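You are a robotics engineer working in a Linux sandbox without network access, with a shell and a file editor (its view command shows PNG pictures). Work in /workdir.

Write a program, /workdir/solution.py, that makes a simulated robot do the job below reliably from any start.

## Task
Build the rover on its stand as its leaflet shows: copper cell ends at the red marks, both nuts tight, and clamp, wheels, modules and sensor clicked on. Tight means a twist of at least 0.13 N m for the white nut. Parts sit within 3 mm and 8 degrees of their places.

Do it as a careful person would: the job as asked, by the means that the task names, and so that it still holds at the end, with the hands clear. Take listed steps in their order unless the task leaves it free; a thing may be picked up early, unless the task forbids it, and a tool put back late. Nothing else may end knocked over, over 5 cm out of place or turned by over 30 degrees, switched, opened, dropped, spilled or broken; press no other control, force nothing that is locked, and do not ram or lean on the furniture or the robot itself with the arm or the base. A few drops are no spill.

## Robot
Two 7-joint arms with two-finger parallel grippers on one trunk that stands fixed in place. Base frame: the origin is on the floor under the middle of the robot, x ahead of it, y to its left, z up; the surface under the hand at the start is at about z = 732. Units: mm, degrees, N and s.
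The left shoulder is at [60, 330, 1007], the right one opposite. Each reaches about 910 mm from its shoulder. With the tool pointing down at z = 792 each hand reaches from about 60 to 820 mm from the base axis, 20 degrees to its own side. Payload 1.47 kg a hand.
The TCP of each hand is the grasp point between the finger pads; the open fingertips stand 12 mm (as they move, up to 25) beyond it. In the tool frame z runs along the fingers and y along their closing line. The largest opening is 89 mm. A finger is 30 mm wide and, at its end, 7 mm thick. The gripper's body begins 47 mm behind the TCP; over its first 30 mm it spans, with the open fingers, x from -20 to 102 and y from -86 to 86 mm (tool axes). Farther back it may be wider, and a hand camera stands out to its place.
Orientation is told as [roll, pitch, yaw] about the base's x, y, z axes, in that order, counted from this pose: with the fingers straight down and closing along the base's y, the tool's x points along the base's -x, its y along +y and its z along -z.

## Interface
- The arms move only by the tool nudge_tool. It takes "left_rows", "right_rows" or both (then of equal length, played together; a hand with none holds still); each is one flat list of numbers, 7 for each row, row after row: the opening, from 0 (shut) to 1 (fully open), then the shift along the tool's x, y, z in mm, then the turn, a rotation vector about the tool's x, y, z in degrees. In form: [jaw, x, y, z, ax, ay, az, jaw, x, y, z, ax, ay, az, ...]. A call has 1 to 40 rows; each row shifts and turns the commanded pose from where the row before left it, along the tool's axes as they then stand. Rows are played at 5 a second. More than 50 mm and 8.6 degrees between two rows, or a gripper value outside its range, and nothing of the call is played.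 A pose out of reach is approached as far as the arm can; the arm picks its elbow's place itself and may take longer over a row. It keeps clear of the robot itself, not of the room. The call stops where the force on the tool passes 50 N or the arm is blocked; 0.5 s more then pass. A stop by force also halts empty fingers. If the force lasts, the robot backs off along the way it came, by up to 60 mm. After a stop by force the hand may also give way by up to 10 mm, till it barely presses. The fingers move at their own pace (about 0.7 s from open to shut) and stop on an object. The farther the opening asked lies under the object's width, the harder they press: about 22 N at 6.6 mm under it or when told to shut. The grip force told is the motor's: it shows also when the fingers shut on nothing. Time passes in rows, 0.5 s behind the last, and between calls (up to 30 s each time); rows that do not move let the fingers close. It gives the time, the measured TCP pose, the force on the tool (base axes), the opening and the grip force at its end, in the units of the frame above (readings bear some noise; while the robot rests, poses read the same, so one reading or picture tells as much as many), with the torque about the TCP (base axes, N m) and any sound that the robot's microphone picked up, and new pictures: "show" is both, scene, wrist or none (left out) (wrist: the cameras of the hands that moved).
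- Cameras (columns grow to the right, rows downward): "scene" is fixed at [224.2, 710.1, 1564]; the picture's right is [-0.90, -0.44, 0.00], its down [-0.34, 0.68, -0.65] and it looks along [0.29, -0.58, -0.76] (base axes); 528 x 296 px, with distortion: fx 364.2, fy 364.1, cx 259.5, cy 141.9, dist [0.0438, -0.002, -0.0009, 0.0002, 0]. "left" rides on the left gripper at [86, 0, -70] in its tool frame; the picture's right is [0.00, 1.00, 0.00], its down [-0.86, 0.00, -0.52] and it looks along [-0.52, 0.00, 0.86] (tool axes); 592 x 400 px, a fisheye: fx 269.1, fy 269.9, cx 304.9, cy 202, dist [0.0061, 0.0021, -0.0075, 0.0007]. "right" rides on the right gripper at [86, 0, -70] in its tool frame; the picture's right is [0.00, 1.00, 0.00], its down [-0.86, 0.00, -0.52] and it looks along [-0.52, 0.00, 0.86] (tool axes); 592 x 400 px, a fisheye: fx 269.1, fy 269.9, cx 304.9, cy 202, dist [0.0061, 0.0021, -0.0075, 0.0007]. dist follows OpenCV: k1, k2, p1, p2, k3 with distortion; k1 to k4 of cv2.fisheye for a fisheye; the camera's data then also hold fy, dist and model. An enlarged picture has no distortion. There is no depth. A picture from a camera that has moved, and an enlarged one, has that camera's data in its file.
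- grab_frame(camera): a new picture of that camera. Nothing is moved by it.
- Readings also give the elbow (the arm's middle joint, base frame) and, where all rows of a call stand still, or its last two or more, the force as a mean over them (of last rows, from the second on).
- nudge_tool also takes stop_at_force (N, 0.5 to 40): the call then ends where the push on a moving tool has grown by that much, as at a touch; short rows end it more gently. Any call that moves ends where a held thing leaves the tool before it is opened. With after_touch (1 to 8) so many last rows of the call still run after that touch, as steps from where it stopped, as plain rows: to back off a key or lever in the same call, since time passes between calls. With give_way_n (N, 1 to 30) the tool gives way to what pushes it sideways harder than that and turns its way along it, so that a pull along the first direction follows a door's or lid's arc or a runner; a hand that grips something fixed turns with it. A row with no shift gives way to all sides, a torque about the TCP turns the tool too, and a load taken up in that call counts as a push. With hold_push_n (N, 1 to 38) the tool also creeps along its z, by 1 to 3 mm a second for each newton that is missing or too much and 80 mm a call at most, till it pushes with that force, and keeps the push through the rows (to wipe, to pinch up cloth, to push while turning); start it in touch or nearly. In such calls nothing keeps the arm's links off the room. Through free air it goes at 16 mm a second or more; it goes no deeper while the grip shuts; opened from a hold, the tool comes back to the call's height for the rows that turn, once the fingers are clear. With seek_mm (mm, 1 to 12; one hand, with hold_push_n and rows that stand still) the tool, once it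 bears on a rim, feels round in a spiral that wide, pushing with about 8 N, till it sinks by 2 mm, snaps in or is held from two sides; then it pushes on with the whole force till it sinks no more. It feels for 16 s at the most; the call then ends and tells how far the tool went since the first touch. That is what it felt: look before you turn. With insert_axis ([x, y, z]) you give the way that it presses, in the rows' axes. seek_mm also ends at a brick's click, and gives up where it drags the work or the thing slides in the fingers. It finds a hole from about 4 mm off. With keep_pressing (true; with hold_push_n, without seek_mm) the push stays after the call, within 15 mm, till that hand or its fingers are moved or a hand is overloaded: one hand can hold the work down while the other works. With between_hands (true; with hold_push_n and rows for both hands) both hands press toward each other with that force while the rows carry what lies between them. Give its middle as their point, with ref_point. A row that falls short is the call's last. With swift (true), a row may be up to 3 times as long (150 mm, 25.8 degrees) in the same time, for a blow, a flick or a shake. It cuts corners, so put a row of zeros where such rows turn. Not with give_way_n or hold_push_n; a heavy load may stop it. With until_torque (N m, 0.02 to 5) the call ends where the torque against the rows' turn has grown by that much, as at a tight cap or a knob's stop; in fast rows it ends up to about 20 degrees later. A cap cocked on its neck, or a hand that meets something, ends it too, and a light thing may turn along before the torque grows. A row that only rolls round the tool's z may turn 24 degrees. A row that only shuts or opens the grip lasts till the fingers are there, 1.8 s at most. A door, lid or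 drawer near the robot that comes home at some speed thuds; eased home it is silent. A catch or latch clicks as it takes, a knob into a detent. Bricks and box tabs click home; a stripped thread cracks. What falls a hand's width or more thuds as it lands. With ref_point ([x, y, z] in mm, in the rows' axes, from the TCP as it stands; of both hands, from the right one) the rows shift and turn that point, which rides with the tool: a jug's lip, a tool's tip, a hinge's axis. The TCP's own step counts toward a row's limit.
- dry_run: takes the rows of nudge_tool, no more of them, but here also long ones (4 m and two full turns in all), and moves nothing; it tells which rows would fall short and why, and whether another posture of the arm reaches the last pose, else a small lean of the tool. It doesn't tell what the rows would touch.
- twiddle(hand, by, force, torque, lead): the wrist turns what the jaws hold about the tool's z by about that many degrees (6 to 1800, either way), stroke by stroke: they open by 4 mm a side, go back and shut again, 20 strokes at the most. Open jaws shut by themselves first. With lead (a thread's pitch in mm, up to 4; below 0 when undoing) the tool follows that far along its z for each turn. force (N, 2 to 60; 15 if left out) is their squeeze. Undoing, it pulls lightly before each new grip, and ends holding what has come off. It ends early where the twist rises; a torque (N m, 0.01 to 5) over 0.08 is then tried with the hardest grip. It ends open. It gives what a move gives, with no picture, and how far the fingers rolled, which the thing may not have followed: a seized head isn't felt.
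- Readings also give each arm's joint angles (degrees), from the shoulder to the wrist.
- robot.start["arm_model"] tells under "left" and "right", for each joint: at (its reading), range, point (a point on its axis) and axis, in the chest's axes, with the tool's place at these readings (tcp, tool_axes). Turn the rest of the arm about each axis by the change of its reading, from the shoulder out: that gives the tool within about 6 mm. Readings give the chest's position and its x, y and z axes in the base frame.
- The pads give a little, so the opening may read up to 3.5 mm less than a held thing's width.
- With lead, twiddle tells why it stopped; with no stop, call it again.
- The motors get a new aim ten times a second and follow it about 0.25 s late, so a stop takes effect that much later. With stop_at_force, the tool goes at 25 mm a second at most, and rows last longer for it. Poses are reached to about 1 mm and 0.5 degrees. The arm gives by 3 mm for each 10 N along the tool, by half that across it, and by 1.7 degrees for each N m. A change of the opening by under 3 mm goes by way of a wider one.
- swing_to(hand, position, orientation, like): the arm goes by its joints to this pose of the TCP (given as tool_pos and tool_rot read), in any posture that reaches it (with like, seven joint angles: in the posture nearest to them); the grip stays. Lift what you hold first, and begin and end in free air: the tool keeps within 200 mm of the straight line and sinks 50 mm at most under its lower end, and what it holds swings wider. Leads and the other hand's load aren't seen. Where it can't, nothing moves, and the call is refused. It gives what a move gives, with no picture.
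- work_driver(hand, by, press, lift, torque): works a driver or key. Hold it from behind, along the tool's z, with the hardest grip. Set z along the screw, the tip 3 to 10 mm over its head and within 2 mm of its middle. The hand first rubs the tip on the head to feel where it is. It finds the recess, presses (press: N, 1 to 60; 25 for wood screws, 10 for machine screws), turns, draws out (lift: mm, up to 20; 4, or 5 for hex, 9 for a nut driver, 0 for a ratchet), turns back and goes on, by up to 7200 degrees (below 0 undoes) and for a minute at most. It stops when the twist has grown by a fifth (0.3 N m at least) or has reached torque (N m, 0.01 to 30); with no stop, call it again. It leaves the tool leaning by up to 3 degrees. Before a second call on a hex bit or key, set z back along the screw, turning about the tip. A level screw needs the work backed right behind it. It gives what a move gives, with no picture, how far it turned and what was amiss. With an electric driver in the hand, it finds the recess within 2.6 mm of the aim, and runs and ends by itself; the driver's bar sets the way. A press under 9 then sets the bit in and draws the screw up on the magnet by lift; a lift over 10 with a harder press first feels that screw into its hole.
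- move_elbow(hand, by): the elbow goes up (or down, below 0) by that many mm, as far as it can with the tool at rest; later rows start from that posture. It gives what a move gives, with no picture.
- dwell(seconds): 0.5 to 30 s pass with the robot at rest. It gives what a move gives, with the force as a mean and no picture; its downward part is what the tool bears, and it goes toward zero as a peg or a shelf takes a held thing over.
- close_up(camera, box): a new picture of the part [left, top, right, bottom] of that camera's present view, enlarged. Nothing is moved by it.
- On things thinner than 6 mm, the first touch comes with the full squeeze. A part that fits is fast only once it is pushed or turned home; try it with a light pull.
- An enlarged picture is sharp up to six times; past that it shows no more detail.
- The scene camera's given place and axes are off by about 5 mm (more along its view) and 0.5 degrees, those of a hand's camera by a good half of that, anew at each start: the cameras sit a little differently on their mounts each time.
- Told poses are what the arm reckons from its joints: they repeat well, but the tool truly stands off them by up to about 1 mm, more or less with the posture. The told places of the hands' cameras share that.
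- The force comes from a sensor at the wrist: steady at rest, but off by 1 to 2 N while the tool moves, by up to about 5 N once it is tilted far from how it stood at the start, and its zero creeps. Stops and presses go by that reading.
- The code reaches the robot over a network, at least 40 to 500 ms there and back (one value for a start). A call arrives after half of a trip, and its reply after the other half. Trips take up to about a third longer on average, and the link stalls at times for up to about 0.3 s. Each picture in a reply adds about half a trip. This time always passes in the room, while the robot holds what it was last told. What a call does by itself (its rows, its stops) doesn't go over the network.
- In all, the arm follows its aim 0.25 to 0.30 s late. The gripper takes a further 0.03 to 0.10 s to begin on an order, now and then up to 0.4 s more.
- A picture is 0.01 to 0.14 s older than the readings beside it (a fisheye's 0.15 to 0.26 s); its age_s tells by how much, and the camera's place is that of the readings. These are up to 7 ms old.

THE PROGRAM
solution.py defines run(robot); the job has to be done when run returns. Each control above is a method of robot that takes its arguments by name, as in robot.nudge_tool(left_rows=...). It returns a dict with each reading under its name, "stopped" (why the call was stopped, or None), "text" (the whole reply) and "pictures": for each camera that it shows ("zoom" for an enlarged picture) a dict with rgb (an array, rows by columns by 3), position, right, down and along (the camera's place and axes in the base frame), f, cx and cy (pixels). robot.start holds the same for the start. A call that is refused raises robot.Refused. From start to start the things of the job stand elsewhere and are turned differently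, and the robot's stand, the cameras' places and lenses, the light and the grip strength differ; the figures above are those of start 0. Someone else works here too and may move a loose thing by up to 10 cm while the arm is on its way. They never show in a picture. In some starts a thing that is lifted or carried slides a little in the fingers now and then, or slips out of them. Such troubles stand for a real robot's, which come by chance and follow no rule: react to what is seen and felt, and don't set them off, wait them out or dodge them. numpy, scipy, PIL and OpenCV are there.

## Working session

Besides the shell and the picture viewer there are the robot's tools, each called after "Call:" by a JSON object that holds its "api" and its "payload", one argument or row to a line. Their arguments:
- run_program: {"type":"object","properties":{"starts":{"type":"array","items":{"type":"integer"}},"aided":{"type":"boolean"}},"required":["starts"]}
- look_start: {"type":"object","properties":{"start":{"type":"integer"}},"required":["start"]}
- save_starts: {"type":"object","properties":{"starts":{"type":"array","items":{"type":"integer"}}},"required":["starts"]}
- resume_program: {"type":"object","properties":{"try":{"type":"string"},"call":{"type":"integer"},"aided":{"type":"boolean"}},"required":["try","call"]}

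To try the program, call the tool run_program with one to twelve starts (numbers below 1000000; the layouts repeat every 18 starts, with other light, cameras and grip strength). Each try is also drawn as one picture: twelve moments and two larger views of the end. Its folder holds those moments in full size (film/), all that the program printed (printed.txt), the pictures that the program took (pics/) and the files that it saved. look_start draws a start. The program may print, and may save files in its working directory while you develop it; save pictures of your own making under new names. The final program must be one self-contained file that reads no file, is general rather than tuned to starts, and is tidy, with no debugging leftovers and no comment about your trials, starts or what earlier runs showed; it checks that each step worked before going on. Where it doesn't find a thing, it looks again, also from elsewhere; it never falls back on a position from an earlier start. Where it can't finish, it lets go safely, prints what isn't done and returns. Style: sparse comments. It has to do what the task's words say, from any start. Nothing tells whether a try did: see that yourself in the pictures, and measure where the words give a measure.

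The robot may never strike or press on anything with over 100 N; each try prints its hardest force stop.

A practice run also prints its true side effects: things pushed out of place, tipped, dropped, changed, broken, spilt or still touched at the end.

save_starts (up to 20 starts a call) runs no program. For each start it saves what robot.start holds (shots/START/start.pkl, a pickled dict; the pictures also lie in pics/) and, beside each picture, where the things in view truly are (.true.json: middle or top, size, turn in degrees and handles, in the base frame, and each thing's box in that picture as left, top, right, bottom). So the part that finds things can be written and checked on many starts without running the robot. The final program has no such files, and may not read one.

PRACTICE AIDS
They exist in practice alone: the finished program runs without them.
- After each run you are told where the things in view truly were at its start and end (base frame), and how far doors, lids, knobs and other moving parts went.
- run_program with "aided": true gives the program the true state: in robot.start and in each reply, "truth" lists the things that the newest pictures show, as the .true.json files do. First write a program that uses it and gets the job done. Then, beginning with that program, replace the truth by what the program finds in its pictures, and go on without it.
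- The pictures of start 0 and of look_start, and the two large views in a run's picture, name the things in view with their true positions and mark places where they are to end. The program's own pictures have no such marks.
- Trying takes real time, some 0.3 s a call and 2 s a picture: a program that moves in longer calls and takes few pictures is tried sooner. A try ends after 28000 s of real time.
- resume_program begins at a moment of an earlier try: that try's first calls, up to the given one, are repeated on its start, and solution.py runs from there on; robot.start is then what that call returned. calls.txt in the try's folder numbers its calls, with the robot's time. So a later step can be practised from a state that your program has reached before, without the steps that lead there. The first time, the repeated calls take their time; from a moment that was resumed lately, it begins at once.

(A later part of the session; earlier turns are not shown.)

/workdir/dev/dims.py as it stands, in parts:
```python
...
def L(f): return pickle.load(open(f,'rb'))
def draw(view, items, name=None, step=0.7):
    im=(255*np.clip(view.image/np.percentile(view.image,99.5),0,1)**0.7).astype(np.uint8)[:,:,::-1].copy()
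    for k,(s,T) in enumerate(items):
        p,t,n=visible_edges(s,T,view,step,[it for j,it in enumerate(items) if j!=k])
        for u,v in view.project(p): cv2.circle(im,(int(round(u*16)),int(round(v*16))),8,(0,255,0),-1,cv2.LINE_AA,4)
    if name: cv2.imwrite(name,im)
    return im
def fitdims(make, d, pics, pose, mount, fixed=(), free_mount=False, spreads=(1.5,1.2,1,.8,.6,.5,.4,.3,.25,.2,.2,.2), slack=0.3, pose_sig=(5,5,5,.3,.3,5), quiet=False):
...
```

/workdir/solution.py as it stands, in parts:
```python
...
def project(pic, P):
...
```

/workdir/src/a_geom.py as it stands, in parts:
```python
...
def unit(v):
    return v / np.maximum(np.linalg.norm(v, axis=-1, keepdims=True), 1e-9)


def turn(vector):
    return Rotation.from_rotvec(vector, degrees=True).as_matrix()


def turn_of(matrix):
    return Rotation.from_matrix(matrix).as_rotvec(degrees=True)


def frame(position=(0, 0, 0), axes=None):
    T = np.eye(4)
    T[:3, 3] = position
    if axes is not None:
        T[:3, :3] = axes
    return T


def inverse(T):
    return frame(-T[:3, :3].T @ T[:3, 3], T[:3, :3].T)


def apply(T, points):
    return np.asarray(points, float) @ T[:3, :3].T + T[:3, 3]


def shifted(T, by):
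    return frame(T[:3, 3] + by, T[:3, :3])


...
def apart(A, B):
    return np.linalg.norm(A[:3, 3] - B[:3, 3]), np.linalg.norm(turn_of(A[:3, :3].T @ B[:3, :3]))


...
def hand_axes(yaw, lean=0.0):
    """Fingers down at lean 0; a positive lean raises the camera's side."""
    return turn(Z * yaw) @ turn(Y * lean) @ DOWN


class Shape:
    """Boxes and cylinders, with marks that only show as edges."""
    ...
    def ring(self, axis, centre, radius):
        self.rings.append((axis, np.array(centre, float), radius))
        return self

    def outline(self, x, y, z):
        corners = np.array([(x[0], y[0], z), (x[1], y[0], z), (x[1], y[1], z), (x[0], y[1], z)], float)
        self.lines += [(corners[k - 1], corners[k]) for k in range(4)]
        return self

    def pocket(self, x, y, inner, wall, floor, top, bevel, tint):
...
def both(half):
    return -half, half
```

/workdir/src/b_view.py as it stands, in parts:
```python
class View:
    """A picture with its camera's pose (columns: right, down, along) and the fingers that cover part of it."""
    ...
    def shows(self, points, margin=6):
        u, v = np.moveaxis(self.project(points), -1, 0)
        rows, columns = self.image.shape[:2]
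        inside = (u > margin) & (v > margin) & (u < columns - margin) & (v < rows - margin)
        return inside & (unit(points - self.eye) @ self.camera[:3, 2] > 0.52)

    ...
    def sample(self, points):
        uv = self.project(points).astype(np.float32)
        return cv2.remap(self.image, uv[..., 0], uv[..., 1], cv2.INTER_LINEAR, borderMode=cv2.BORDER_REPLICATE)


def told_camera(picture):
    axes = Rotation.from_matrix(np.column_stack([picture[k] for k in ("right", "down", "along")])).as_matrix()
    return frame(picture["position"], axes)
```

View /tmp/a.png

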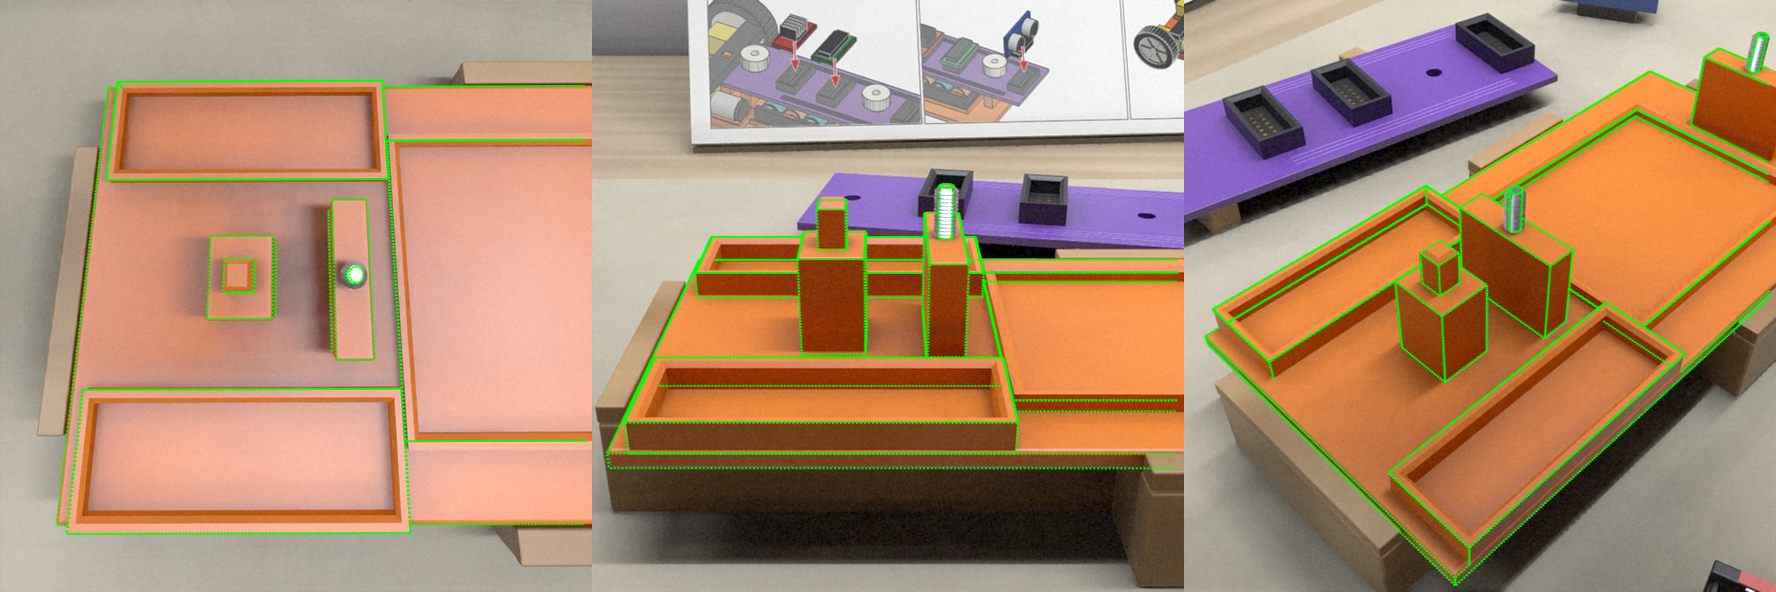

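```bash
cd /workdir && cat > dev/d1.py <<'EOF'
exec(open('/workdir/dev/dims.py').read())
R='runs/004_start0/'
def chassis(L_,W_,T_,mx,my,ml,mw,mh,wall,bev,hx,hl,hw,hh,px,pl,pw,ph,peg,pegh,s0,s1,wl,ww,wh,sh):
    s=Shape().box(both(L_/2),both(W_/2),(-T_,0),0)
    for k in (-1,1): s.pocket(mx,k*my,(ml,mw),wall,0,mh,bev,0)
    s.pocket(hx,0,(hl,hw),wall,0,hh,bev,0)
    s.box((px-pl/2,px+pl/2),both(pw/2),(0,ph),0).box((px-peg/2,px+peg/2),both(peg/2),(ph,pegh),0)
    for x in (s0,s1):
        s.box((x-wl/2,x+wl/2),both(ww/2),(0,wh),0).ring(2,(x,0,sh),1.5)
    return s
d=dict(L_=179.5,W_=89.5,T_=3,mx=-51,my=33,ml=64.7,mw=18.7,mh=6.6,wall=2.5,bev=1.2,hx=24.5,hl=74.7,hw=58.7,hh=4,px=-51,pl=13.8,pw=15.5,ph=22.3,peg=5.9,pegh=31.4,s0=-27,s1=76,wl=7.8,ww=29.7,wh=24,sh=36)
pics=[L(R+f'ch_{n}.pkl') for n in 'top top_rear top_front 45 18 rear25 front25 rear45 rear90'.split()]
d,pose,mount,views=fitdims(chassis,d,pics,frame((500.8,100.2,756.6),turn(Z*-90.05)),L('dev/mountL0.pkl'),fixed=('wall',),free_mount=True,spreads=(.5,.4,.3,.3,.2,.2,.2,.2))
pickle.dump(mount,open('dev/mountL0.pkl','wb'))
cv2.imwrite('/tmp/a.png',np.hstack([draw(views[i],[(chassis(**d),pose)])[::-1,::-1] for i in (2,6)]))
EOF
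OMP_NUM_THREADS=1 python3 dev/d1.py
cat > dev/d2.py <<'EOF'
exec(open('/workdir/dev/dims.py').read())
R='runs/004_start0/'
mount=L('dev/mountL0.pkl'); out=[]
def go(name,make,d,pose,fixed=(),m=mount,**kw):
    print('==',name)
    pics=[L(R+f'{name}_{n}.pkl') for n in ('top','a','b')]
    _,pose,_,_=fitdims(make,d,pics,pose,m,fixed=tuple(d),quiet=True,spreads=(2,1.5,1.2,1,.8,.6,.5),**kw)
    d,pose,_,views=fitdims(make,d,pics,pose,m,fixed=fixed,spreads=(.8,.6,.5,.4,.3,.25,.2,.2),**kw)
    out.append(np.vstack([cv2.resize(draw(views[i],[(make(**d),pose)],step=1.2)[::-1,::-1],(400,400),interpolation=cv2.INTER_AREA) for i in (0,2)]))
def motor(gl,gw,gh,cr,cl,capr,sx,br,bh,sr,sh):
    s=Shape().box((-32,-32+gl),both(gw/2),(0,gh),0).rod(0,(-32+(gl+cl)/2,0,gh/2),cr,cl-gl,0).rod(0,((cl)/2,0,gh/2),capr,64-cl,0)
    return s.rod(2,(sx,0,gh+bh/2),br,bh,0).rod(2,(sx,0,gh+(bh+sh)/2),sr,sh-bh,0)
go('motor',motor,dict(gl=38,gw=22,gh=18,cr=9,cl=61,capr=8.5,sx=-21,br=4.5,bh=4.5,sr=2.7,sh=14.5),frame((579,280,732),turn(Z*-159)))
def wheel(r,h,ri,dep):
    return Shape().rod(2,(0,0,h/2),r,h,0).ring(2,(0,0,h),ri)
go('wheel',wheel,dict(r=27.7,h=16,ri=19.5,dep=2),frame((448,317,732)),pose_sig=(5,5,5,.3,.3,.01))
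def clamp(l,w,h,hole):
    return Shape().box(both(w/2),both(l/2),(0,h),0).outline(both(hole/2),both(hole/2),h)
go('clamp',clamp,dict(l=84,w=16,h=9,hole=6.5),frame((400,241,732),turn(Z*-83)))
def holder(l,w,h,wall,fl,dh,dt,pitch,st):
    s=Shape().box(both(l/2),both(w/2),(0,fl),0)
    for k in (-1,1):
        s.box(both(l/2),(k*(w/2-wall),k*w/2),(fl,h),0).box((k*(l/2-st),k*l/2),both(w/2-wall),(fl,dh),0)
    for k in (-1,0,1): s.box((k*pitch-dt/2,k*pitch+dt/2),both(w/2-wall),(fl,dh),0)
    return s
go('holder',holder,dict(l=74,w=58,h=14.5,wall=3,fl=3,dh=11,dt=1.6,pitch=17.5,st=2.5),frame((380,161,732),turn(Z*-162)))
def deck(l,w,t,h0,h1,hr,a,b,c,sl,sw,sh,bev):
    s=Shape().box(both(l/2),both(w/2),(0,t),0).ring(2,(h0,0,t),hr).ring(2,(h1,0,t),hr)
    for x in (a,b,c): s.pocket(x,0,(sw-5,sl-5),2.5,t,t+sh,bev,0)
    return s
go('deck',deck,dict(l=154,w=56,t=3,h0=-63,h1=40,hr=2.9,a=-29,b=3,c=68,sl=32,sw=15,sh=7,bev=1),frame((622,89,742),turn(Z*-100)))
cv2.imwrite('/tmp/b.png',np.hstack(out))
EOF
OMP_NUM_THREADS=1 python3 dev/d2.py
```

```text
{'L_': 179.23, 'W_': 89.35, 'T_': 3.83, 'mx': -50.92, 'my': 32.9, 'ml': 64.56, 'mw': 18.67, 'mh': 6.01, 'wall': 2.5, 'bev': 0.95, 'hx': 24.86, 'hl': 75.1, 'hw': 58.94, 'hh': 4.16, 'px': -50.95, 'pl': 13.73, 'pw': 15.44, 'ph': 21.83, 'peg': 5.9, 'pegh': 30.84, 's0': -27.04, 's1': 75.8, 'wl': 7.81, 'ww': 29.52, 'wh': 23.72, 'sh': 35.09}
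pose [500.81 100.57 757.59] [ 2.500e-01  7.000e-02 -9.014e+01] mount [-0.36 -1.78 -1.08] [-0.09  0.09  0.21]
stats [[0.67, 0.11], [0.84, 0.06], [0.8, 0.06], [0.51, 0.14], [0.43, 0.15], [0.63, 0.1], [0.59, 0.1], [0.6, 0.11], [0.6, 0.11]]
per [[-0.13, -0.21, 0.45], [0.12, -0.18, -0.07], [-0.16, -0.14, -0.51], [0.16, 0.01, -0.19], [-0.04, -0.03, 0.31], [0.07, 0.22, 0.05], [-0.14, 0.25, -0.31], [0.06, -0.12, -0.01], [0.04, 0.2, 0.27]]
== motor
{'gl': 38.8, 'gw': 20.9, 'gh': 17.47, 'cr': 8.98, 'cl': 61.03, 'capr': 8.48, 'sx': -20.02, 'br': 4.35, 'bh': 5.63, 'sr': 2.96, 'sh': 15.59}
pose [579.57 279.64 730.55] [  -0.44   -1.02 -159.22] mount [-0.36 -1.78 -1.08] [-0.09  0.09  0.21]
stats [[0.44, 0.16], [0.51, 0.13], [0.48, 0.15]]
per [[0.17, -0.26, 0.21], [-0.12, -0.02, -0.19], [-0.05, 0.28, -0.02]]
== wheel
{'r': 27.83, 'h': 15.65, 'ri': 19.69, 'dep': 2.0}
pose [447.27 317.27 732.44] [ 0.22 -0.03 -0.  ] mount [-0.36 -1.78 -1.08] [-0.09  0.09  0.21]
stats [[0.66, 0.16], [0.83, 0.09], [0.79, 0.11]]
per [[-0.11, -0.16, 0.21], [0.16, 0.22, 0.01], [-0.04, -0.06, -0.22]]
== clamp
{'l': 83.49, 'w': 15.68, 'h': 8.62, 'hole': 6.31}
pose [399.45 241.3  732.  ] [  0.27   0.11 -82.75] mount [-0.36 -1.78 -1.08] [-0.09  0.09  0.21]
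stats [[0.83, 0.07], [0.73, 0.1], [0.83, 0.09]]
per [[0.01, -0.21, -0.04], [0.11, 0.16, -0.08], [-0.11, 0.05, 0.12]]
== holder
{'l': 73.05, 'w': 58.56, 'h': 14.31, 'wall': 2.76, 'fl': 3.03, 'dh': 10.82, 'dt': 0.3, 'pitch': 17.51, 'st': 1.45}
pose [381.46 160.95 730.72] [   0.69    0.59 -162.32] mount [-0.36 -1.78 -1.08] [-0.09  0.09  0.21]
stats [[0.63, 0.11], [0.63, 0.13], [0.43, 0.17]]
per [[0.34, -0.19, -0.86], [-1.12, 0.67, 0.77], [0.78, -0.48, 0.08]]
== deck
{'l': 153.55, 'w': 55.7, 't': 2.92, 'h0': -63.83, 'h1': 38.9, 'hr': 2.84, 'a': -29.28, 'b': 3.28, 'c': 67.42, 'sl': 31.27, 'sw': 14.13, 'sh': 7.67, 'bev': 1.12}
pose [621.44  89.45 741.09] [   0.31    0.   -100.48] mount [-0.36 -1.78 -1.08] [-0.09  0.09  0.21]
stats [[0.77, 0.08], [0.7, 0.09], [0.6, 0.1]]
per [[0.06, -0.26, -0.17], [0.12, 0.11, 0.03], [-0.17, 0.15, 0.15]]
```

View /tmp/b.png

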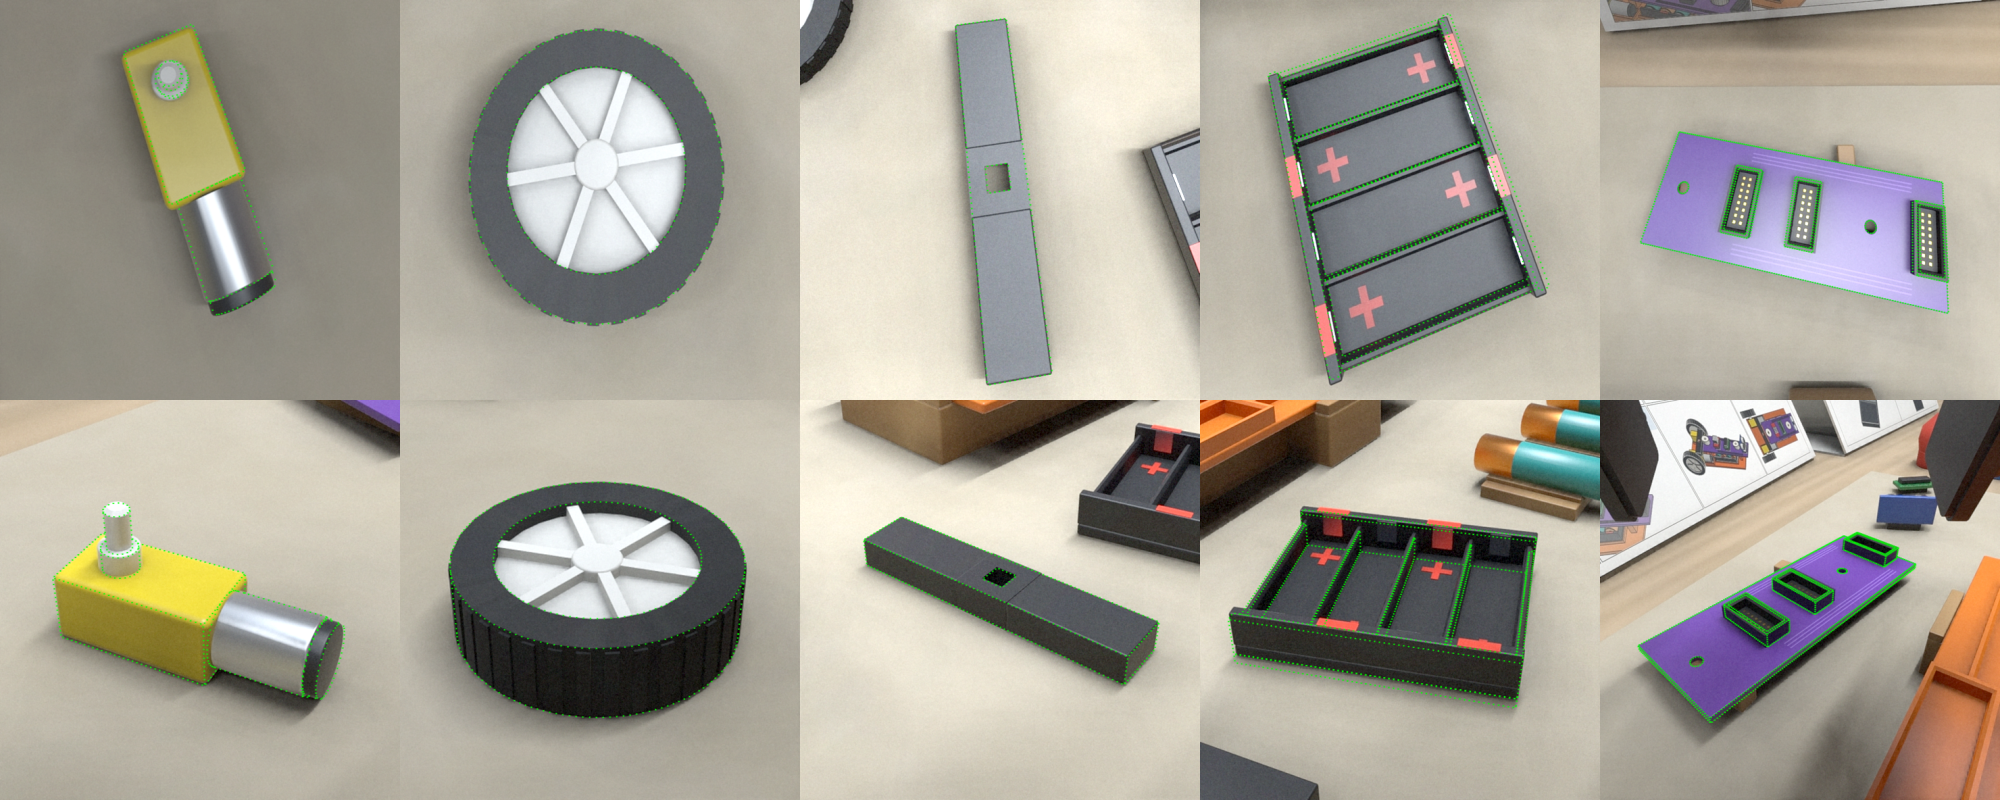

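```bash
cd /workdir
cat > src/e_arm.py <<'EOF'


# ---------------------------------------------------------------- the arms

OPEN = 88.7
CAMERA = frame((86, 0, -70), np.array([[0, -0.855, -0.519], [1, 0, 0], [0, -0.519, 0.855]]))


class Trouble(Exception):
    """A step went wrong in a way that looking again may mend."""


class Kinematics:
    def __init__(self, model, chest):
        self.points = apply(chest, model["point"])
        self.axes = unit(np.array(model["axis"]) @ chest[:3, :3].T)
        self.at = np.array(model["at"], float)
        self.low, self.high = np.array(model["range"], float).T
        self.tool = chest @ frame(model["tcp"], np.array(model["tool_axes"], float).T)
        self.shoulder = self.points[0]
        self.span = np.linalg.norm(np.diff(self.points[[0, 3, 4]], axis=0), axis=1).sum()

    def forward(self, q):
        R, t = np.tile(np.eye(3), (len(q), 1, 1)), np.zeros((len(q), 3))
        points, axes = [], []
        for k in range(7):
            points.append(R @ self.points[k] + t)
            axes.append(R @ self.axes[k])
            R = R @ turn((q[:, k:k + 1] - self.at[k]) * self.axes[k])
            t = points[-1] - R @ self.points[k]
        return R @ self.tool[:3, 3] + t, R @ self.tool[:3, :3], np.stack(points, 1), np.stack(axes, 1)

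    def solve(self, poses):
        """Elbow-up postures for tool poses, with a cost for each that is infinite out of reach."""
        poses = np.array(poses).reshape(-1, 4, 4)
        out = poses[:, :3, 3] - 247 * poses[:, :3, 2] - self.shoulder
        bearing = np.degrees(np.arctan2(out[:, 1], out[:, 0]))
        rest = np.tile([0.0, 10, 0, 110, 0, 60, 0], (len(poses), 1))
        rest[:, 0] = bearing * self.axes[0, 2]
        _, R, _, axes = self.forward(rest)
        swing = Rotation.from_matrix(poses[:, :3, :3] @ R.transpose(0, 2, 1)).as_quat()
        roll = 2 * np.degrees(np.arctan2((swing[:, :3] * axes[:, 6]).sum(1), swing[:, 3]))
        rest[:, 6] = (roll + 180) % 360 - 180
        q, weight = rest.copy(), np.array([1, 0.3, 1, 0.3, 1, 0.3, 0.0])
        for step in range(45):
            q = np.clip(q, self.low + 10, self.high - 10)
            t, R, points, axes = self.forward(q)
            error = np.hstack([(poses[:, :3, 3] - t) / 4, turn_of(poses[:, :3, :3] @ R.transpose(0, 2, 1))])
            J = np.concatenate([np.radians(np.cross(axes, t[:, None] - points)) / 4, axes], 2)
            stiff = 0.01 + 50 * ((q < self.low + 10.01) | (q > self.high - 10.01))
            pull = 0.01 * weight * (rest - q) * 0.3 * (step < 30)
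            move = np.linalg.solve(J @ J.transpose(0, 2, 1) + stiff[:, :, None] * np.eye(7),
                                   J @ error[:, :, None] + pull[:, :, None])[:, :, 0]
            q = q + move * np.minimum(1, 20 / np.abs(move).max(1, keepdims=True).clip(1e-9))
        slack = self.span - np.linalg.norm(points[:, 4] - self.shoulder, axis=1)
        margin = np.minimum(q - self.low, self.high - q).min(1)
        cost = np.maximum(35 - margin, 0) / 15 + np.maximum(40 - slack, 0) / 15
        fine = (np.abs(error).max(1) < 0.5) & (slack > 6) & (points[:, 3, 2] > self.shoulder[2] - 20)
        return q, np.where(fine, cost, np.inf)
EOF
cat > dev/k1.py <<'EOF'
import pickle,time
for f in ('a_geom','e_arm'): exec(open(f'/workdir/src/{f}.py').read())
d=pickle.load(open('shots/0/start.pkl','rb'))
np.set_printoptions(linewidth=200,suppress=True)
for h,s in (('left',1),('right',-1)):
    K=Kinematics(d['arm_model'][h],frame(d['chest position'],np.array(d['chest axes']).T))
    print(K.span)
    for p,lean in [((500,100*s,770),0),((330,330*s,760),0),((706,105*s,780),0),((450,200*s,770),60),((450,200*s,770),-30)]:
        t=time.time(); q,c=K.solve([frame(p,hand_axes(y,lean)) for y in range(0,360,30)])
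        print(h,p,lean,c.round(1),round(time.time()-t,2))
        if h=='left' and p[0]==500: print(q.round(0)[[0,3,6,9,11]])
    q,c=K.solve([frame((x,330*s,760),hand_axes(180)) for x in range(740,800,5)]); print(c.round(1), q[:,3].round())
EOF
OMP_NUM_THREADS=1 python3 dev/k1.py
```

```text
648.8214586264747
left (500, 100, 770) 0 [0.8 0.  0.  0.  0.  0.  0.  0.  0.  0.  0.5 1.7] 0.02
[[  28.   23.    0.  123.   -0.   34. -152.]
 [  28.   23.    0.  123.   -0.   34.  -62.]
 [  28.   23.    0.  123.   -0.   34.   28.]
 [  28.   23.    0.  123.   -0.   34.  118.]
 [  52.   25.  -25.  122.   18.   36.  165.]]
left (330, 330, 760) 0 [1.7 1.6 1.6 1.6 1.6 1.6 1.6 1.6 1.6 1.6 1.6 1.6] 0.02
left (706, 105, 780) 0 [1.4 0.  0.  0.  0.  0.  0.  0.  0.  0.  0.  1.7] 0.02
left (450, 200, 770) 60 [1.7 1.1 0.8 1.1 1.7 1.6 1.7 1.6 1.  0.8 1.2 1.7] 0.02
left (450, 200, 770) -30 [0.  0.  0.  0.  0.  0.  0.  0.  0.  0.  0.1 1.7] 0.02
[0.  0.  0.3 0.7 1.  1.3 1.7 2.  inf inf inf inf] [66. 63. 61. 58. 55. 51. 47. 43. 37. 26. 23. 23.]
648.7186966051036
right (500, -100, 770) 0 [0.8 1.7 0.5 0.  0.  0.  0.  0.  0.  0.  0.  0. ] 0.02
right (330, -330, 760) 0 [1.7 1.6 1.6 1.6 1.6 1.6 1.6 1.6 1.6 1.6 1.6 1.6] 0.02
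right (706, -105, 780) 0 [1.4 1.7 0.  0.  0.  0.  0.  0.  0.  0.  0.  0. ] 0.02
right (450, -200, 770) 60 [1.7 1.7 1.2 0.8 1.  1.6 1.7 1.6 1.7 1.1 0.8 1.1] 0.02
right (450, -200, 770) -30 [0.  1.7 0.1 0.  0.  0.  0.  0.  0.  0.  0.  0. ] 0.02
[0.  0.  0.3 0.7 1.  1.3 1.7 2.  inf inf inf inf] [66. 64. 61. 58. 55. 52. 48. 43. 38. 27. 23. 23.]
```

```bash
cd /workdir && cat > dev/k2.py <<'EOF'
import pickle,time
for f in ('a_geom','b_view','e_arm'): exec(open(f'/workdir/src/{f}.py').read())
np.set_printoptions(linewidth=200,suppress=True)
for s in range(0,18,2):
    d=pickle.load(open(f'shots/{s}/start.pkl','rb')); o=[]
    for h in ('left','right'):
        T=frame(d[h+'_tool_pos'],Rotation.from_euler('xyz',d[h+'_tool_rot'],degrees=True).as_matrix()@DOWN)
        p=d['pictures'][h]; M=inverse(T)@told_camera(p)
        o+=[M[:3,3].round(1),M[:3,2].round(3),p['f'],p['cx'],p['cy']]
    print(s,*o)
EOF
python3 dev/k2.py
```

```text
0 [ 86.3  -0.4 -69.9] [-0.519 -0.     0.855] 269.1 304.9 202.0 [ 85.7   0.3 -69.4] [-0.519  0.001  0.855] 269.1 304.9 202.0
2 [ 85.7   0.2 -70. ] [-0.519  0.     0.855] 269.1 304.9 202.0 [ 86.9   0.1 -69.3] [-0.519 -0.     0.855] 269.1 304.9 202.0
4 [ 86.    0.5 -69.6] [-0.517 -0.001  0.856] 269.1 304.9 202.0 [ 87.  -0. -69.] [-0.517  0.001  0.856] 269.1 304.9 202.0
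6 [ 85.7   0.2 -69.9] [-0.517  0.001  0.856] 269.1 304.9 202.0 [ 87.   -0.  -69.2] [-0.517  0.     0.856] 269.1 304.9 202.0
8 [ 87.7   0.8 -69.2] [-0.517  0.001  0.856] 269.1 304.9 202.0 [ 86.4  -1.1 -69.3] [-0.517  0.002  0.856] 269.1 304.9 202.0
10 [ 86.6   0.1 -70.2] [-0.517  0.     0.856] 269.1 304.9 202.0 [ 86.1  -0.4 -69.3] [-0.517 -0.     0.856] 269.1 304.9 202.0
12 [ 86.1  -0.8 -70.4] [-0.517 -0.001  0.856] 269.1 304.9 202.0 [ 85.5   0.9 -69.4] [-0.517 -0.002  0.856] 269.1 304.9 202.0
14 [ 85.7   0.2 -70. ] [-0.518  0.001  0.855] 269.1 304.9 202.0 [ 87.1  -0.2 -69.3] [-0.518  0.001  0.855] 269.1 304.9 202.0
16 [ 86.6  -0.9 -69.9] [-0.516  0.     0.856] 269.1 304.9 202.0 [ 85.2   0.  -69.2] [-0.516  0.001  0.857] 269.1 304.9 202.0
```

```bash
cd /workdir && cat > dev/k2.py <<'EOF'
import pickle,time,re
for f in ('a_geom','b_view','e_arm'): exec(open(f'/workdir/src/{f}.py').read())
np.set_printoptions(linewidth=200,suppress=True)
for l in list(open('runs/004_start0/printed.txt'))[::3]:
    n=l.split()[0]; a=re.findall(r'\[[^\]]*\]',l); pos,rot=eval(a[1]),eval(a[2])
    T=frame(pos,Rotation.from_euler('xyz',rot,degrees=True).as_matrix()@DOWN)
    p=pickle.load(open(f'runs/004_start0/{n}.pkl','rb')); M=inverse(T)@told_camera(p)
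    print(n,M[:3,3].round(1),M[:3,2].round(4),M[:3,0].round(4))
EOF
python3 dev/k2.py
```

```text
ch_top [ 86.3  -0.7 -69.8] [-0.519   0.0011  0.8547] [-0.0017  1.     -0.0023]
ch_45 [ 86.2  -0.4 -70.1] [-0.5187  0.      0.855 ] [-0.0017  1.     -0.001 ]
ch_front25 [ 86.2  -0.4 -70.3] [-0.5178 -0.001   0.8555] [-0.0014  1.      0.0003]
ch_rear90b [ 85.9  -0.6 -70.1] [-0.5167 -0.0007  0.8561] [-0.002   1.     -0.0005]
motor_b [ 86.1  -0.3 -70. ] [-0.5167  0.0008  0.8561] [-0.0012  1.     -0.0016]
wheel_b [ 85.9  -0.3 -69.9] [-0.5182 -0.0002  0.8552] [-0.0027  1.     -0.0014]
clamp_b [ 85.9  -0.5 -69.9] [-0.5169 -0.0007  0.8561] [-0.0021  1.     -0.0004]
holder_b [ 85.4  -0.4 -69.8] [-0.5164  0.0003  0.8564] [-0.0014  1.     -0.0012]
cells_b [ 86.   -0.1 -69.9] [-0.5168 -0.0013  0.8561] [-0.0027  1.     -0.0001]
deck_b [ 85.8  -0.4 -70. ] [-0.5163 -0.0003  0.8564] [-0.002   1.     -0.0008]
nut_b [ 86.3  -0.1 -68.7] [-0.5186 -0.0019  0.855 ] [-0.0009  1.      0.0016]
driver_b [ 86.2  -0.4 -69.1] [-0.5189 -0.0017  0.8548] [-0.001   1.      0.0013]
ctrl_b [ 85.8  -0.3 -69.1] [-0.5189 -0.0006  0.8548] [-0.0009  1.      0.0002]
sensor_b [ 86.   -0.1 -69.2] [-0.5187 -0.002   0.855 ] [-0.0016  1.      0.0014]
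```

```bash
cd /workdir && cat > src/f_hand.py <<'EOF'


def tip_depth(gap):
    """How far the fingertips stand beyond the TCP at an opening."""
    return np.sqrt(52.5 ** 2 - (gap / 2 - 10) ** 2) - 27.7


def fingers(gap):
    shape, tip, g = Shape(), tip_depth(gap), gap / 2
    for s in (-1, 1):
        shape.box(both(15), (s * g, s * (g + 6.7)), (tip - 38, tip), DARK)
        shape.box(both(8), (s * (g + 6), s * (g + 13.2)), (tip - 40, tip - 8), DARK)
        shape.box(both(12.5), (s * (g + 2), s * (g + 20)), (-75, tip - 39), DARK)
        shape.box(both(8), (s * (g + 15), s * (g + 34)), (-80, tip - 50), DARK)
        shape.box(both(6), (s * (g + 25), s * (g + 52 - 0.11 * gap)), (-90, tip - 60), DARK)
    return shape.box((-22, 27), both(52), (-110, -45), DARK)


class Link:
    """The robot and its latest readings."""

    def __init__(self, robot):
        self.robot, self.readings = robot, dict(robot.start)

    def call(self, control, **arguments):
        reply = getattr(self.robot, control)(**arguments)
        if "time_s" in reply:
            self.readings = reply
        return reply


class Hand:
    def __init__(self, link, name):
        self.link, self.name = link, name
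        start = link.readings
        chest = frame(start["chest position"], np.array(start["chest axes"]).T)
        self.arm = Kinematics(link.robot.start["arm_model"][name], chest)
        self.opening = self.gap
        self.mount = np.eye(4)

    def reading(self, what):
        return np.array(self.link.readings[f"{self.name}_{what}"], float)

    @property
    def pose(self):
        return frame(self.reading("tool_pos"), Rotation.from_euler("xyz", self.reading("tool_rot"), degrees=True).as_matrix() @ DOWN)

    @property
    def gap(self):
        return float(self.reading("finger_gap"))

    def rows(self, path, step=40.0, start=None):
        rows, here = [], self.pose if start is None else start
        jaw = float(np.clip(self.opening / OPEN, 0, 1))
        for goal in path:
            shift, swing = goal[:3, 3] - here[:3, 3], turn_of(here[:3, :3].T @ goal[:3, :3])
            limit = 16.0 if np.hypot(*swing[:2]) < 1e-3 else 8.0
            n = int(max(1, np.ceil(np.linalg.norm(shift) / step), np.ceil(np.linalg.norm(swing) / limit)))
            for k in range(n):
                axes = here[:3, :3] @ turn(swing * k / n)
                rows.append([jaw, *(axes.T @ shift / n), *(swing / n)])
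            here = goal
        return rows

    def still(self, count=1):
        return [[float(np.clip(self.opening / OPEN, 0, 1)), 0, 0, 0, 0, 0, 0]] * count

    def play(self, rows, control="nudge_tool", **options):
        for k in range(0, len(rows), 40):
            flat = [float(v) for row in rows[k:k + 40] for v in row]
            reply = self.link.call(control, **{self.name + "_rows": flat}, **options)
            if reply["stopped"]:
                break
        return reply

    def move(self, *path, step=40.0, **options):
        return self.play(self.rows(path, step) + self.still(), **options)

    def set_opening(self, opening):
        self.opening = opening
        return self.play(self.still(2))

    def swing(self, goal):
        q, _ = self.arm.solve(goal)
        angles = Rotation.from_matrix(goal[:3, :3] @ DOWN).as_euler("xyz", degrees=True)
        return self.link.call("swing_to", hand=self.name, position=goal[:3, 3].tolist(), orientation=angles.tolist(), like=q[0].tolist())

    def view(self, picture):
        told = told_camera(picture)
        view = View(picture, told @ self.mount)
        view.told, view.tool = told, told @ inverse(CAMERA)
        view.covers = [(fingers(self.gap), view.tool)]
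        return view

    def look(self, points=None):
        """The whole picture, or an enlargement that takes in the points."""
        if points is None:
            return self.view(self.link.call("grab_frame", camera=self.name)["pictures"][self.name])
        wide = View(self.link.robot.start["pictures"][self.name], self.pose @ CAMERA @ self.mount)
        rows, columns = wide.image.shape[:2]
        uv = wide.project(np.array(points, float))
        half = np.clip(np.ptp(uv, axis=0).max() / 2 + 4, 42, 150)
        u, v = np.clip((uv.min(0) + uv.max(0)) / 2, half, (columns - 1 - half, rows - 1 - half))
        box = [int(round(c)) for c in (u - half, v - half, u + half, v + half)]
        return self.view(self.link.call("close_up", camera=self.name, box=box)["pictures"]["zoom"])


def aim(target, yaw, lean, distance, bias=0.0):
    """A tool pose whose camera sees the target from a distance, bias degrees off its axis away from the fingers."""
    axes = hand_axes(yaw, lean)
    sight = axes @ turn(Y * bias) @ CAMERA[:3, 2]
    return frame(target - distance * sight - axes @ CAMERA[:3, 3], axes)


def ball(centre, radius):
    return np.array(centre, float) + radius * np.vstack([np.eye(3), -np.eye(3)])
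EOF
cat > dev/collect1.py <<'EOF'
DARK = 0
import pickle
def keep(store, name, hand, view):
    store[name] = dict(view.lens, rgb=view.rgb, tool=hand.pose, gap=hand.gap, hand=hand.name, q=hand.reading('joint angles'))
_v = Hand.view
def _view(self, picture):
    v = _v(self, picture); v.rgb = picture['rgb']; return v
Hand.view = _view
def run(robot):
    link = Link(robot); L, R = Hand(link, 'left'), Hand(link, 'right'); store = {}
    truth = {}
    for t in robot.start['truth']['things'] if isinstance(robot.start['truth'], dict) else robot.start['truth']:
        truth[(t['name'], tuple(t['centre']))] = t
    xs, ys = np.meshgrid(np.arange(300, 850, 3.), np.arange(-350, 400, 3.))
    P = np.stack([xs, ys, xs * 0 + 760], -1); m = 0
    for h in (L, R):
        v = h.view(robot.start['pictures'][h.name]); c = v.sample(P)
        m = m + ((c[..., 0] > 1.55 * c[..., 1]) & (c[..., 1] > 1.15 * c[..., 2]) & (c[..., 0] > 0.5) & v.shows(P))
    s = cv2.boxFilter(np.float32(m), -1, (30, 60)); C = P.reshape(-1, 3)[s.ravel() > 0.97 * s.max()].mean(0)
    print('chassis', C)
    park = {L: frame((380, 420, 1050), hand_axes(120)), R: frame((380, -420, 1050), hand_axes(-120))}
    R.swing(park[R])
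    for h, sg in ((L, 1), (R, -1)):
        for k, (dx, dy, yaw) in enumerate([(-110, 240, 150), (90, 240, 150), (90, 70, 150), (-110, 70, 150)]):
            T = aim(np.array([C[0] + dx, C[1] + sg * dy, 732]), sg * yaw + (30 * sg if dx < 0 else 0), 12, 320)
            try:
                h.swing(T) if k == 0 else h.move(T)
            except robot.Refused as e: print('refused', e)
            keep(store, f'survey_{h.name}{k}', h, h.look())
            print(h.name, k, apart(T, h.pose), h.reading('joint angles'))
        for k, (yaw, lean) in enumerate([(200, 10), (130, 0), (70, -10), (10, -15), (80, 20)]):
            T = aim(C, sg * yaw, lean, 210)
            h.move(T)
            keep(store, f'cal_{h.name}{k}', h, h.look(C + np.array([[45, 90, 0], [-45, 90, 0], [45, -90, 0], [-45, -90, 0]])))
            print(h.name, k, apart(T, h.pose), h.arm.solve(T)[1], h.reading('joint angles'))
        h.move(frame(C + (-30, sg * 20, 170), hand_axes(sg * 90)))
        h.set_opening(30)
        keep(store, f'fingers_{h.name}', h, h.look(apply(h.pose, [(0, 30, 0), (0, -30, 0), (15, 0, 25)])))
        h.set_opening(OPEN)
        things = sorted([t for t in truth.values() if (t['centre'][1] > C[1] - 20) == (sg > 0)], key=lambda t: t['centre'][0])
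        for i, t in enumerate(things):
            c = np.array(t['centre'], float); r = max(t['size']) / 2 + 12
            for k, (yaw, lean) in enumerate([(150, 0), (100, -8)] if c[0] < 700 else [(180, 25), (140, 15)]):
                T = aim(c, sg * yaw, lean, 200)
                h.move(T)
                keep(store, f'part_{h.name}{i}_{k}', h, h.look(ball(c, r))); store[f'part_{h.name}{i}_{k}']['truth'] = t
        h.move(shifted(h.pose, Z * 80))
        if h is R:
            h.move(frame((480, -150, 900), hand_axes(-120)))
            def pr(t): print(t, h.pose[:3, 3], h.reading('tool_rot'), h.look(ball(C, 10)).tool[:3, 3].round(2) if t[0] == '*' else '')
            pr('*start')
            ax = h.pose[:3, :3].T
            for i in range(8):
                h.play([[1, *(ax @ X * 0.3), 0, 0, 0]] + h.still()); pr('x+0.3')
            pr('*')
            for i in range(3):
                h.play([[1, *(ax @ X * -0.9), 0, 0, 0]] + h.still()); pr('x-0.9')
            pr('*')
            for i in range(4):
                h.play([[1, *(ax @ (Y * 0.3 + Z * 4)), 0, 0, 0], [1, *(ax @ Z * -4), 0, 0, 0]] + h.still()); pr('y+0.3 with bob')
            pr('*')
            for d in (-20, 20, -20, 20):
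                h.play([[1, *(ax @ Z * d / 4), 0, 0, 0]] * 4 + h.still()); pr('*z%d' % d)
        h.swing(park[h])
    store['C'] = C; store['truth'] = list(truth.values())
    pickle.dump(store, open('data.pkl', 'wb'))
EOF
cat src/{a_geom,b_view,e_arm,f_hand}.py dev/collect1.py > solution.py
```

```text
(no output)
```

Call:
{"api": "run_program", "payload": {
  "starts": [3],
  "aided": true
}}

```text
start 3: the program crashed; ended at 98 s after 80 calls; force stops 0; side effects: none; picture: runs/006_start3/film.png
truly, at the start (base frame, mm): gear motor middle [551.0, 219.0, 749.0], turned -123.0 degrees; gear motor middle [582.0, 131.0, 749.0], turned 154.0 degrees; battery holder middle [395.0, 62.0, 739.0], turned 124.0 degrees; dry cell middle [321.0, -18.0, 739.0], turned 92.0 degrees; dry cell middle [385.0, -30.0, 746.0], turned -160.0 degrees; dry cell middle [360.0, -83.0, 744.0], turned -109.0 degrees; dry cell middle [367.0, -153.0, 745.0], turned 17.0 degrees; deck board middle [640.0, -17.0, 747.0], turned -96.0 degrees; motor clamp middle [410.0, 143.0, 736.0], turned -101.0 degrees; rover wheel middle [344.0, 246.0, 740.0], turned -19.0 degrees; rover wheel middle [463.0, 216.0, 740.0], turned -129.0 degrees; white nut middle [441.0, -189.0, 739.0], turned 87.0 degrees; white nut middle [482.0, -274.0, 739.0], turned -117.0 degrees; driver module middle [507.0, -146.0, 742.0], turned -157.0 degrees; controller module middle [494.0, -230.0, 739.0], turned 94.0 degrees; range sensor middle [548.0, -198.0, 746.0], turned 8.0 degrees
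truly, at the end (base frame, mm): gear motor middle [551.0, 219.0, 749.0], turned -123.0 degrees; gear motor middle [582.0, 131.0, 749.0], turned 154.0 degrees; battery holder middle [395.0, 62.0, 739.0], turned 124.0 degrees; dry cell middle [321.0, -18.0, 739.0], turned 92.0 degrees; dry cell middle [385.0, -30.0, 746.0], turned -160.0 degrees; dry cell middle [360.0, -83.0, 744.0], turned -109.0 degrees; dry cell middle [367.0, -153.0, 745.0], turned 17.0 degrees; deck board middle [640.0, -17.0, 747.0], turned -96.0 degrees; motor clamp middle [410.0, 143.0, 736.0], turned -101.0 degrees; rover wheel middle [344.0, 246.0, 740.0], turned -19.0 degrees; rover wheel middle [463.0, 216.0, 740.0], turned -129.0 degrees; white nut middle [441.0, -189.0, 739.0], turned 87.0 degrees; white nut middle [482.0, -274.0, 739.0], turned -117.0 degrees; driver module middle [507.0, -146.0, 742.0], turned -157.0 degrees; controller module middle [494.0, -230.0, 739.0], turned 94.0 degrees; range sensor middle [548.0, -198.0, 746.0], turned 8.0 degrees
 np.float64(0.4581049666043708)) [0.] [ 24.7  25.2  15.  101.   -7.4  54.4  -7.4]
left 2 (np.float64(0.5201998107655663), np.float64(0.38594787421268223)) [0.] [ 25.9  28.7  22.5  97.3 -22.2  62.7 -52.4]
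left 3 (np.float64(0.6472494830668654), np.float64(0.3605550008177866)) [0.] [  14.9   13.5   30.9  123.8  -31.    39.6 -102.5]
left 4 (np.float64(0.558506564338411), np.float64(0.31441863048206964)) [0.] [  1.   18.4  30.8 116.6  14.7  41.6 -80.5]
right 0 (np.float64(0.2449827782294299), np.float64(0.19999999999999996)) [ 14.4 -25.9   0.8 148.4  -3.8  46.2  17.4]
right 1 (np.float64(0.6157006089427239), np.float64(0.22726497372500737)) [ 14.6  11.8  -5.7 109.    7.5  48.3 -25.2]
right 2 (np.float64(1.1436078842192585), np.float64(0.39162102327965026)) [26.7 21.5 -0.5 95.7  0.7 50.9 -4.2]
right 3 (np.float64(0.6083458690233435), np.float64(0.2236067750451246)) [ 35.3 -10.    3.  133.9  -9.6  46.8  44.1]
right 0 (np.float64(0.9282137391703408), np.float64(0.14142134726243138)) [0.] [ 36.2  17.7   3.4 112.2 -13.4  45.9  68.4]
right 1 (np.float64(0.8858292501362109), np.float64(0.3315834614261486)) [0.] [ 22.9  25.1  16.6 101.3  -8.2  54.7  -7.2]
right 2 (np.float64(0.48319001732081934), np.float64(0.14142134726242855)) [0.] [ 24.1  28.1  24.1  98.6 -22.9  61.9 -52. ]
right 3 (np.float64(0.5845837945110248), np.float64(0.2340723915970511)) [0.] [  13.1   13.4   32.4  124.   -31.2   39.9 -102.4]
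right 4 (np.float64(0.3915892557342471), np.float64(0.1414213472624271)) [0.] [ -0.7  18.1  32.2 117.3  14.1  41.3 -80.4]
Traceback (most recent call last):
  File "solution.py", line 435, in run
    h.move(T)
    ~~~~~~^^^
  File "solution.py", line 351, in move
    return self.play(self.rows(path, step) + self.still(), **options)
           ~~~~~~~~~^^^^^^^^^^^^^^^^^^^^^^^^^^^^^^^^^^^^^^^^^^^^^^^^^
  File "solution.py", line 345, in play
    reply = self.link.call(control, **{self.name + "_rows": flat}, **options)
  File "solution.py", line 300, in call
    reply = getattr(self.robot, control)(**arguments)
Refused: row 1 steps farther than a row can; nothing moved
```

```bash
cd /workdir; cat runs/006_start3/printed.txt | head -22
```

```text
chassis [496.2  -1.8 760. ]
left 0 (np.float64(0.6395344805739237), np.float64(0.1848656191729454)) [ 13.9 -26.    1.8 148.6  -3.3  45.8  17.5]
left 1 (np.float64(1.1891581084492933), np.float64(0.2613088198247462)) [ 14.   12.1  -4.6 108.6   7.   48.5 -24.6]
left 2 (np.float64(0.995109854609275), np.float64(0.285922660705351)) [26.2 22.   0.4 94.7  0.5 51.4 -3.8]
left 3 (np.float64(0.9998799077904527), np.float64(0.22726497372501175)) [ 35.1  -9.5   3.7 133.5  -9.5  46.8  44.9]
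left 0 (np.float64(0.8552155912686867), np.float64(0.25880548503065504)) [0.] [ 36.   18.1   3.9 111.6 -13.9  46.2  69.2]
left 1 (np.float64(0.5467643648694914), np.float64(0.4581049666043708)) [0.] [ 24.7  25.2  15.  101.   -7.4  54.4  -7.4]
left 2 (np.float64(0.5201998107655663), np.float64(0.38594787421268223)) [0.] [ 25.9  28.7  22.5  97.3 -22.2  62.7 -52.4]
left 3 (np.float64(0.6472494830668654), np.float64(0.3605550008177866)) [0.] [  14.9   13.5   30.9  123.8  -31.    39.6 -102.5]
left 4 (np.float64(0.558506564338411), np.float64(0.31441863048206964)) [0.] [  1.   18.4  30.8 116.6  14.7  41.6 -80.5]
right 0 (np.float64(0.2449827782294299), np.float64(0.19999999999999996)) [ 14.4 -25.9   0.8 148.4  -3.8  46.2  17.4]
right 1 (np.float64(0.6157006089427239), np.float64(0.22726497372500737)) [ 14.6  11.8  -5.7 109.    7.5  48.3 -25.2]
right 2 (np.float64(1.1436078842192585), np.float64(0.39162102327965026)) [26.7 21.5 -0.5 95.7  0.7 50.9 -4.2]
right 3 (np.float64(0.6083458690233435), np.float64(0.2236067750451246)) [ 35.3 -10.    3.  133.9  -9.6  46.8  44.1]
right 0 (np.float64(0.9282137391703408), np.float64(0.14142134726243138)) [0.] [ 36.2  17.7   3.4 112.2 -13.4  45.9  68.4]
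right 1 (np.float64(0.8858292501362109), np.float64(0.3315834614261486)) [0.] [ 22.9  25.1  16.6 101.3  -8.2  54.7  -7.2]
right 2 (np.float64(0.48319001732081934), np.float64(0.14142134726242855)) [0.] [ 24.1  28.1  24.1  98.6 -22.9  61.9 -52. ]
right 3 (np.float64(0.5845837945110248), np.float64(0.2340723915970511)) [0.] [  13.1   13.4   32.4  124.   -31.2   39.9 -102.4]
right 4 (np.float64(0.3915892557342471), np.float64(0.1414213472624271)) [0.] [ -0.7  18.1  32.2 117.3  14.1  41.3 -80.4]
Traceback (most recent call last):
```

```bash
cd /workdir && python3 - <<'EOF'
s=open('src/f_hand.py').read()
s=s.replace("""            limit = 16.0 if np.hypot(*swing[:2]) < 1e-3 else 8.0
""","").replace("/ limit)","/ 8.0)")
open('src/f_hand.py','w').write(s)
s=open('dev/collect1.py').read()
s=s.replace("            print(h.name, k, apart(T, h.pose), h.reading('joint angles'))\n","").replace("            print(h.name, k, apart(T, h.pose), h.arm.solve(T)[1], h.reading('joint angles'))\n","")
s=s.replace("        if h is R:\n","        pickle.dump(dict(store, C=C, truth=list(truth.values())), open('data.pkl', 'wb'))\n        if h is R:\n")
s=s.replace("def pr(t): print(","def pr(t): print(file=open('fine.txt', 'a'), *(").replace("if t[0] == '*' else '')","if t[0] == '*' else ''))")
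open('dev/collect1.py','w').write(s)
EOF
cat src/{a_geom,b_view,e_arm,f_hand}.py dev/collect1.py > solution.py; python3 -m py_compile solution.py; df -h /workdir | tail -1
```

```text
/dev/vda        252G  1.7G   80G   2% /
```

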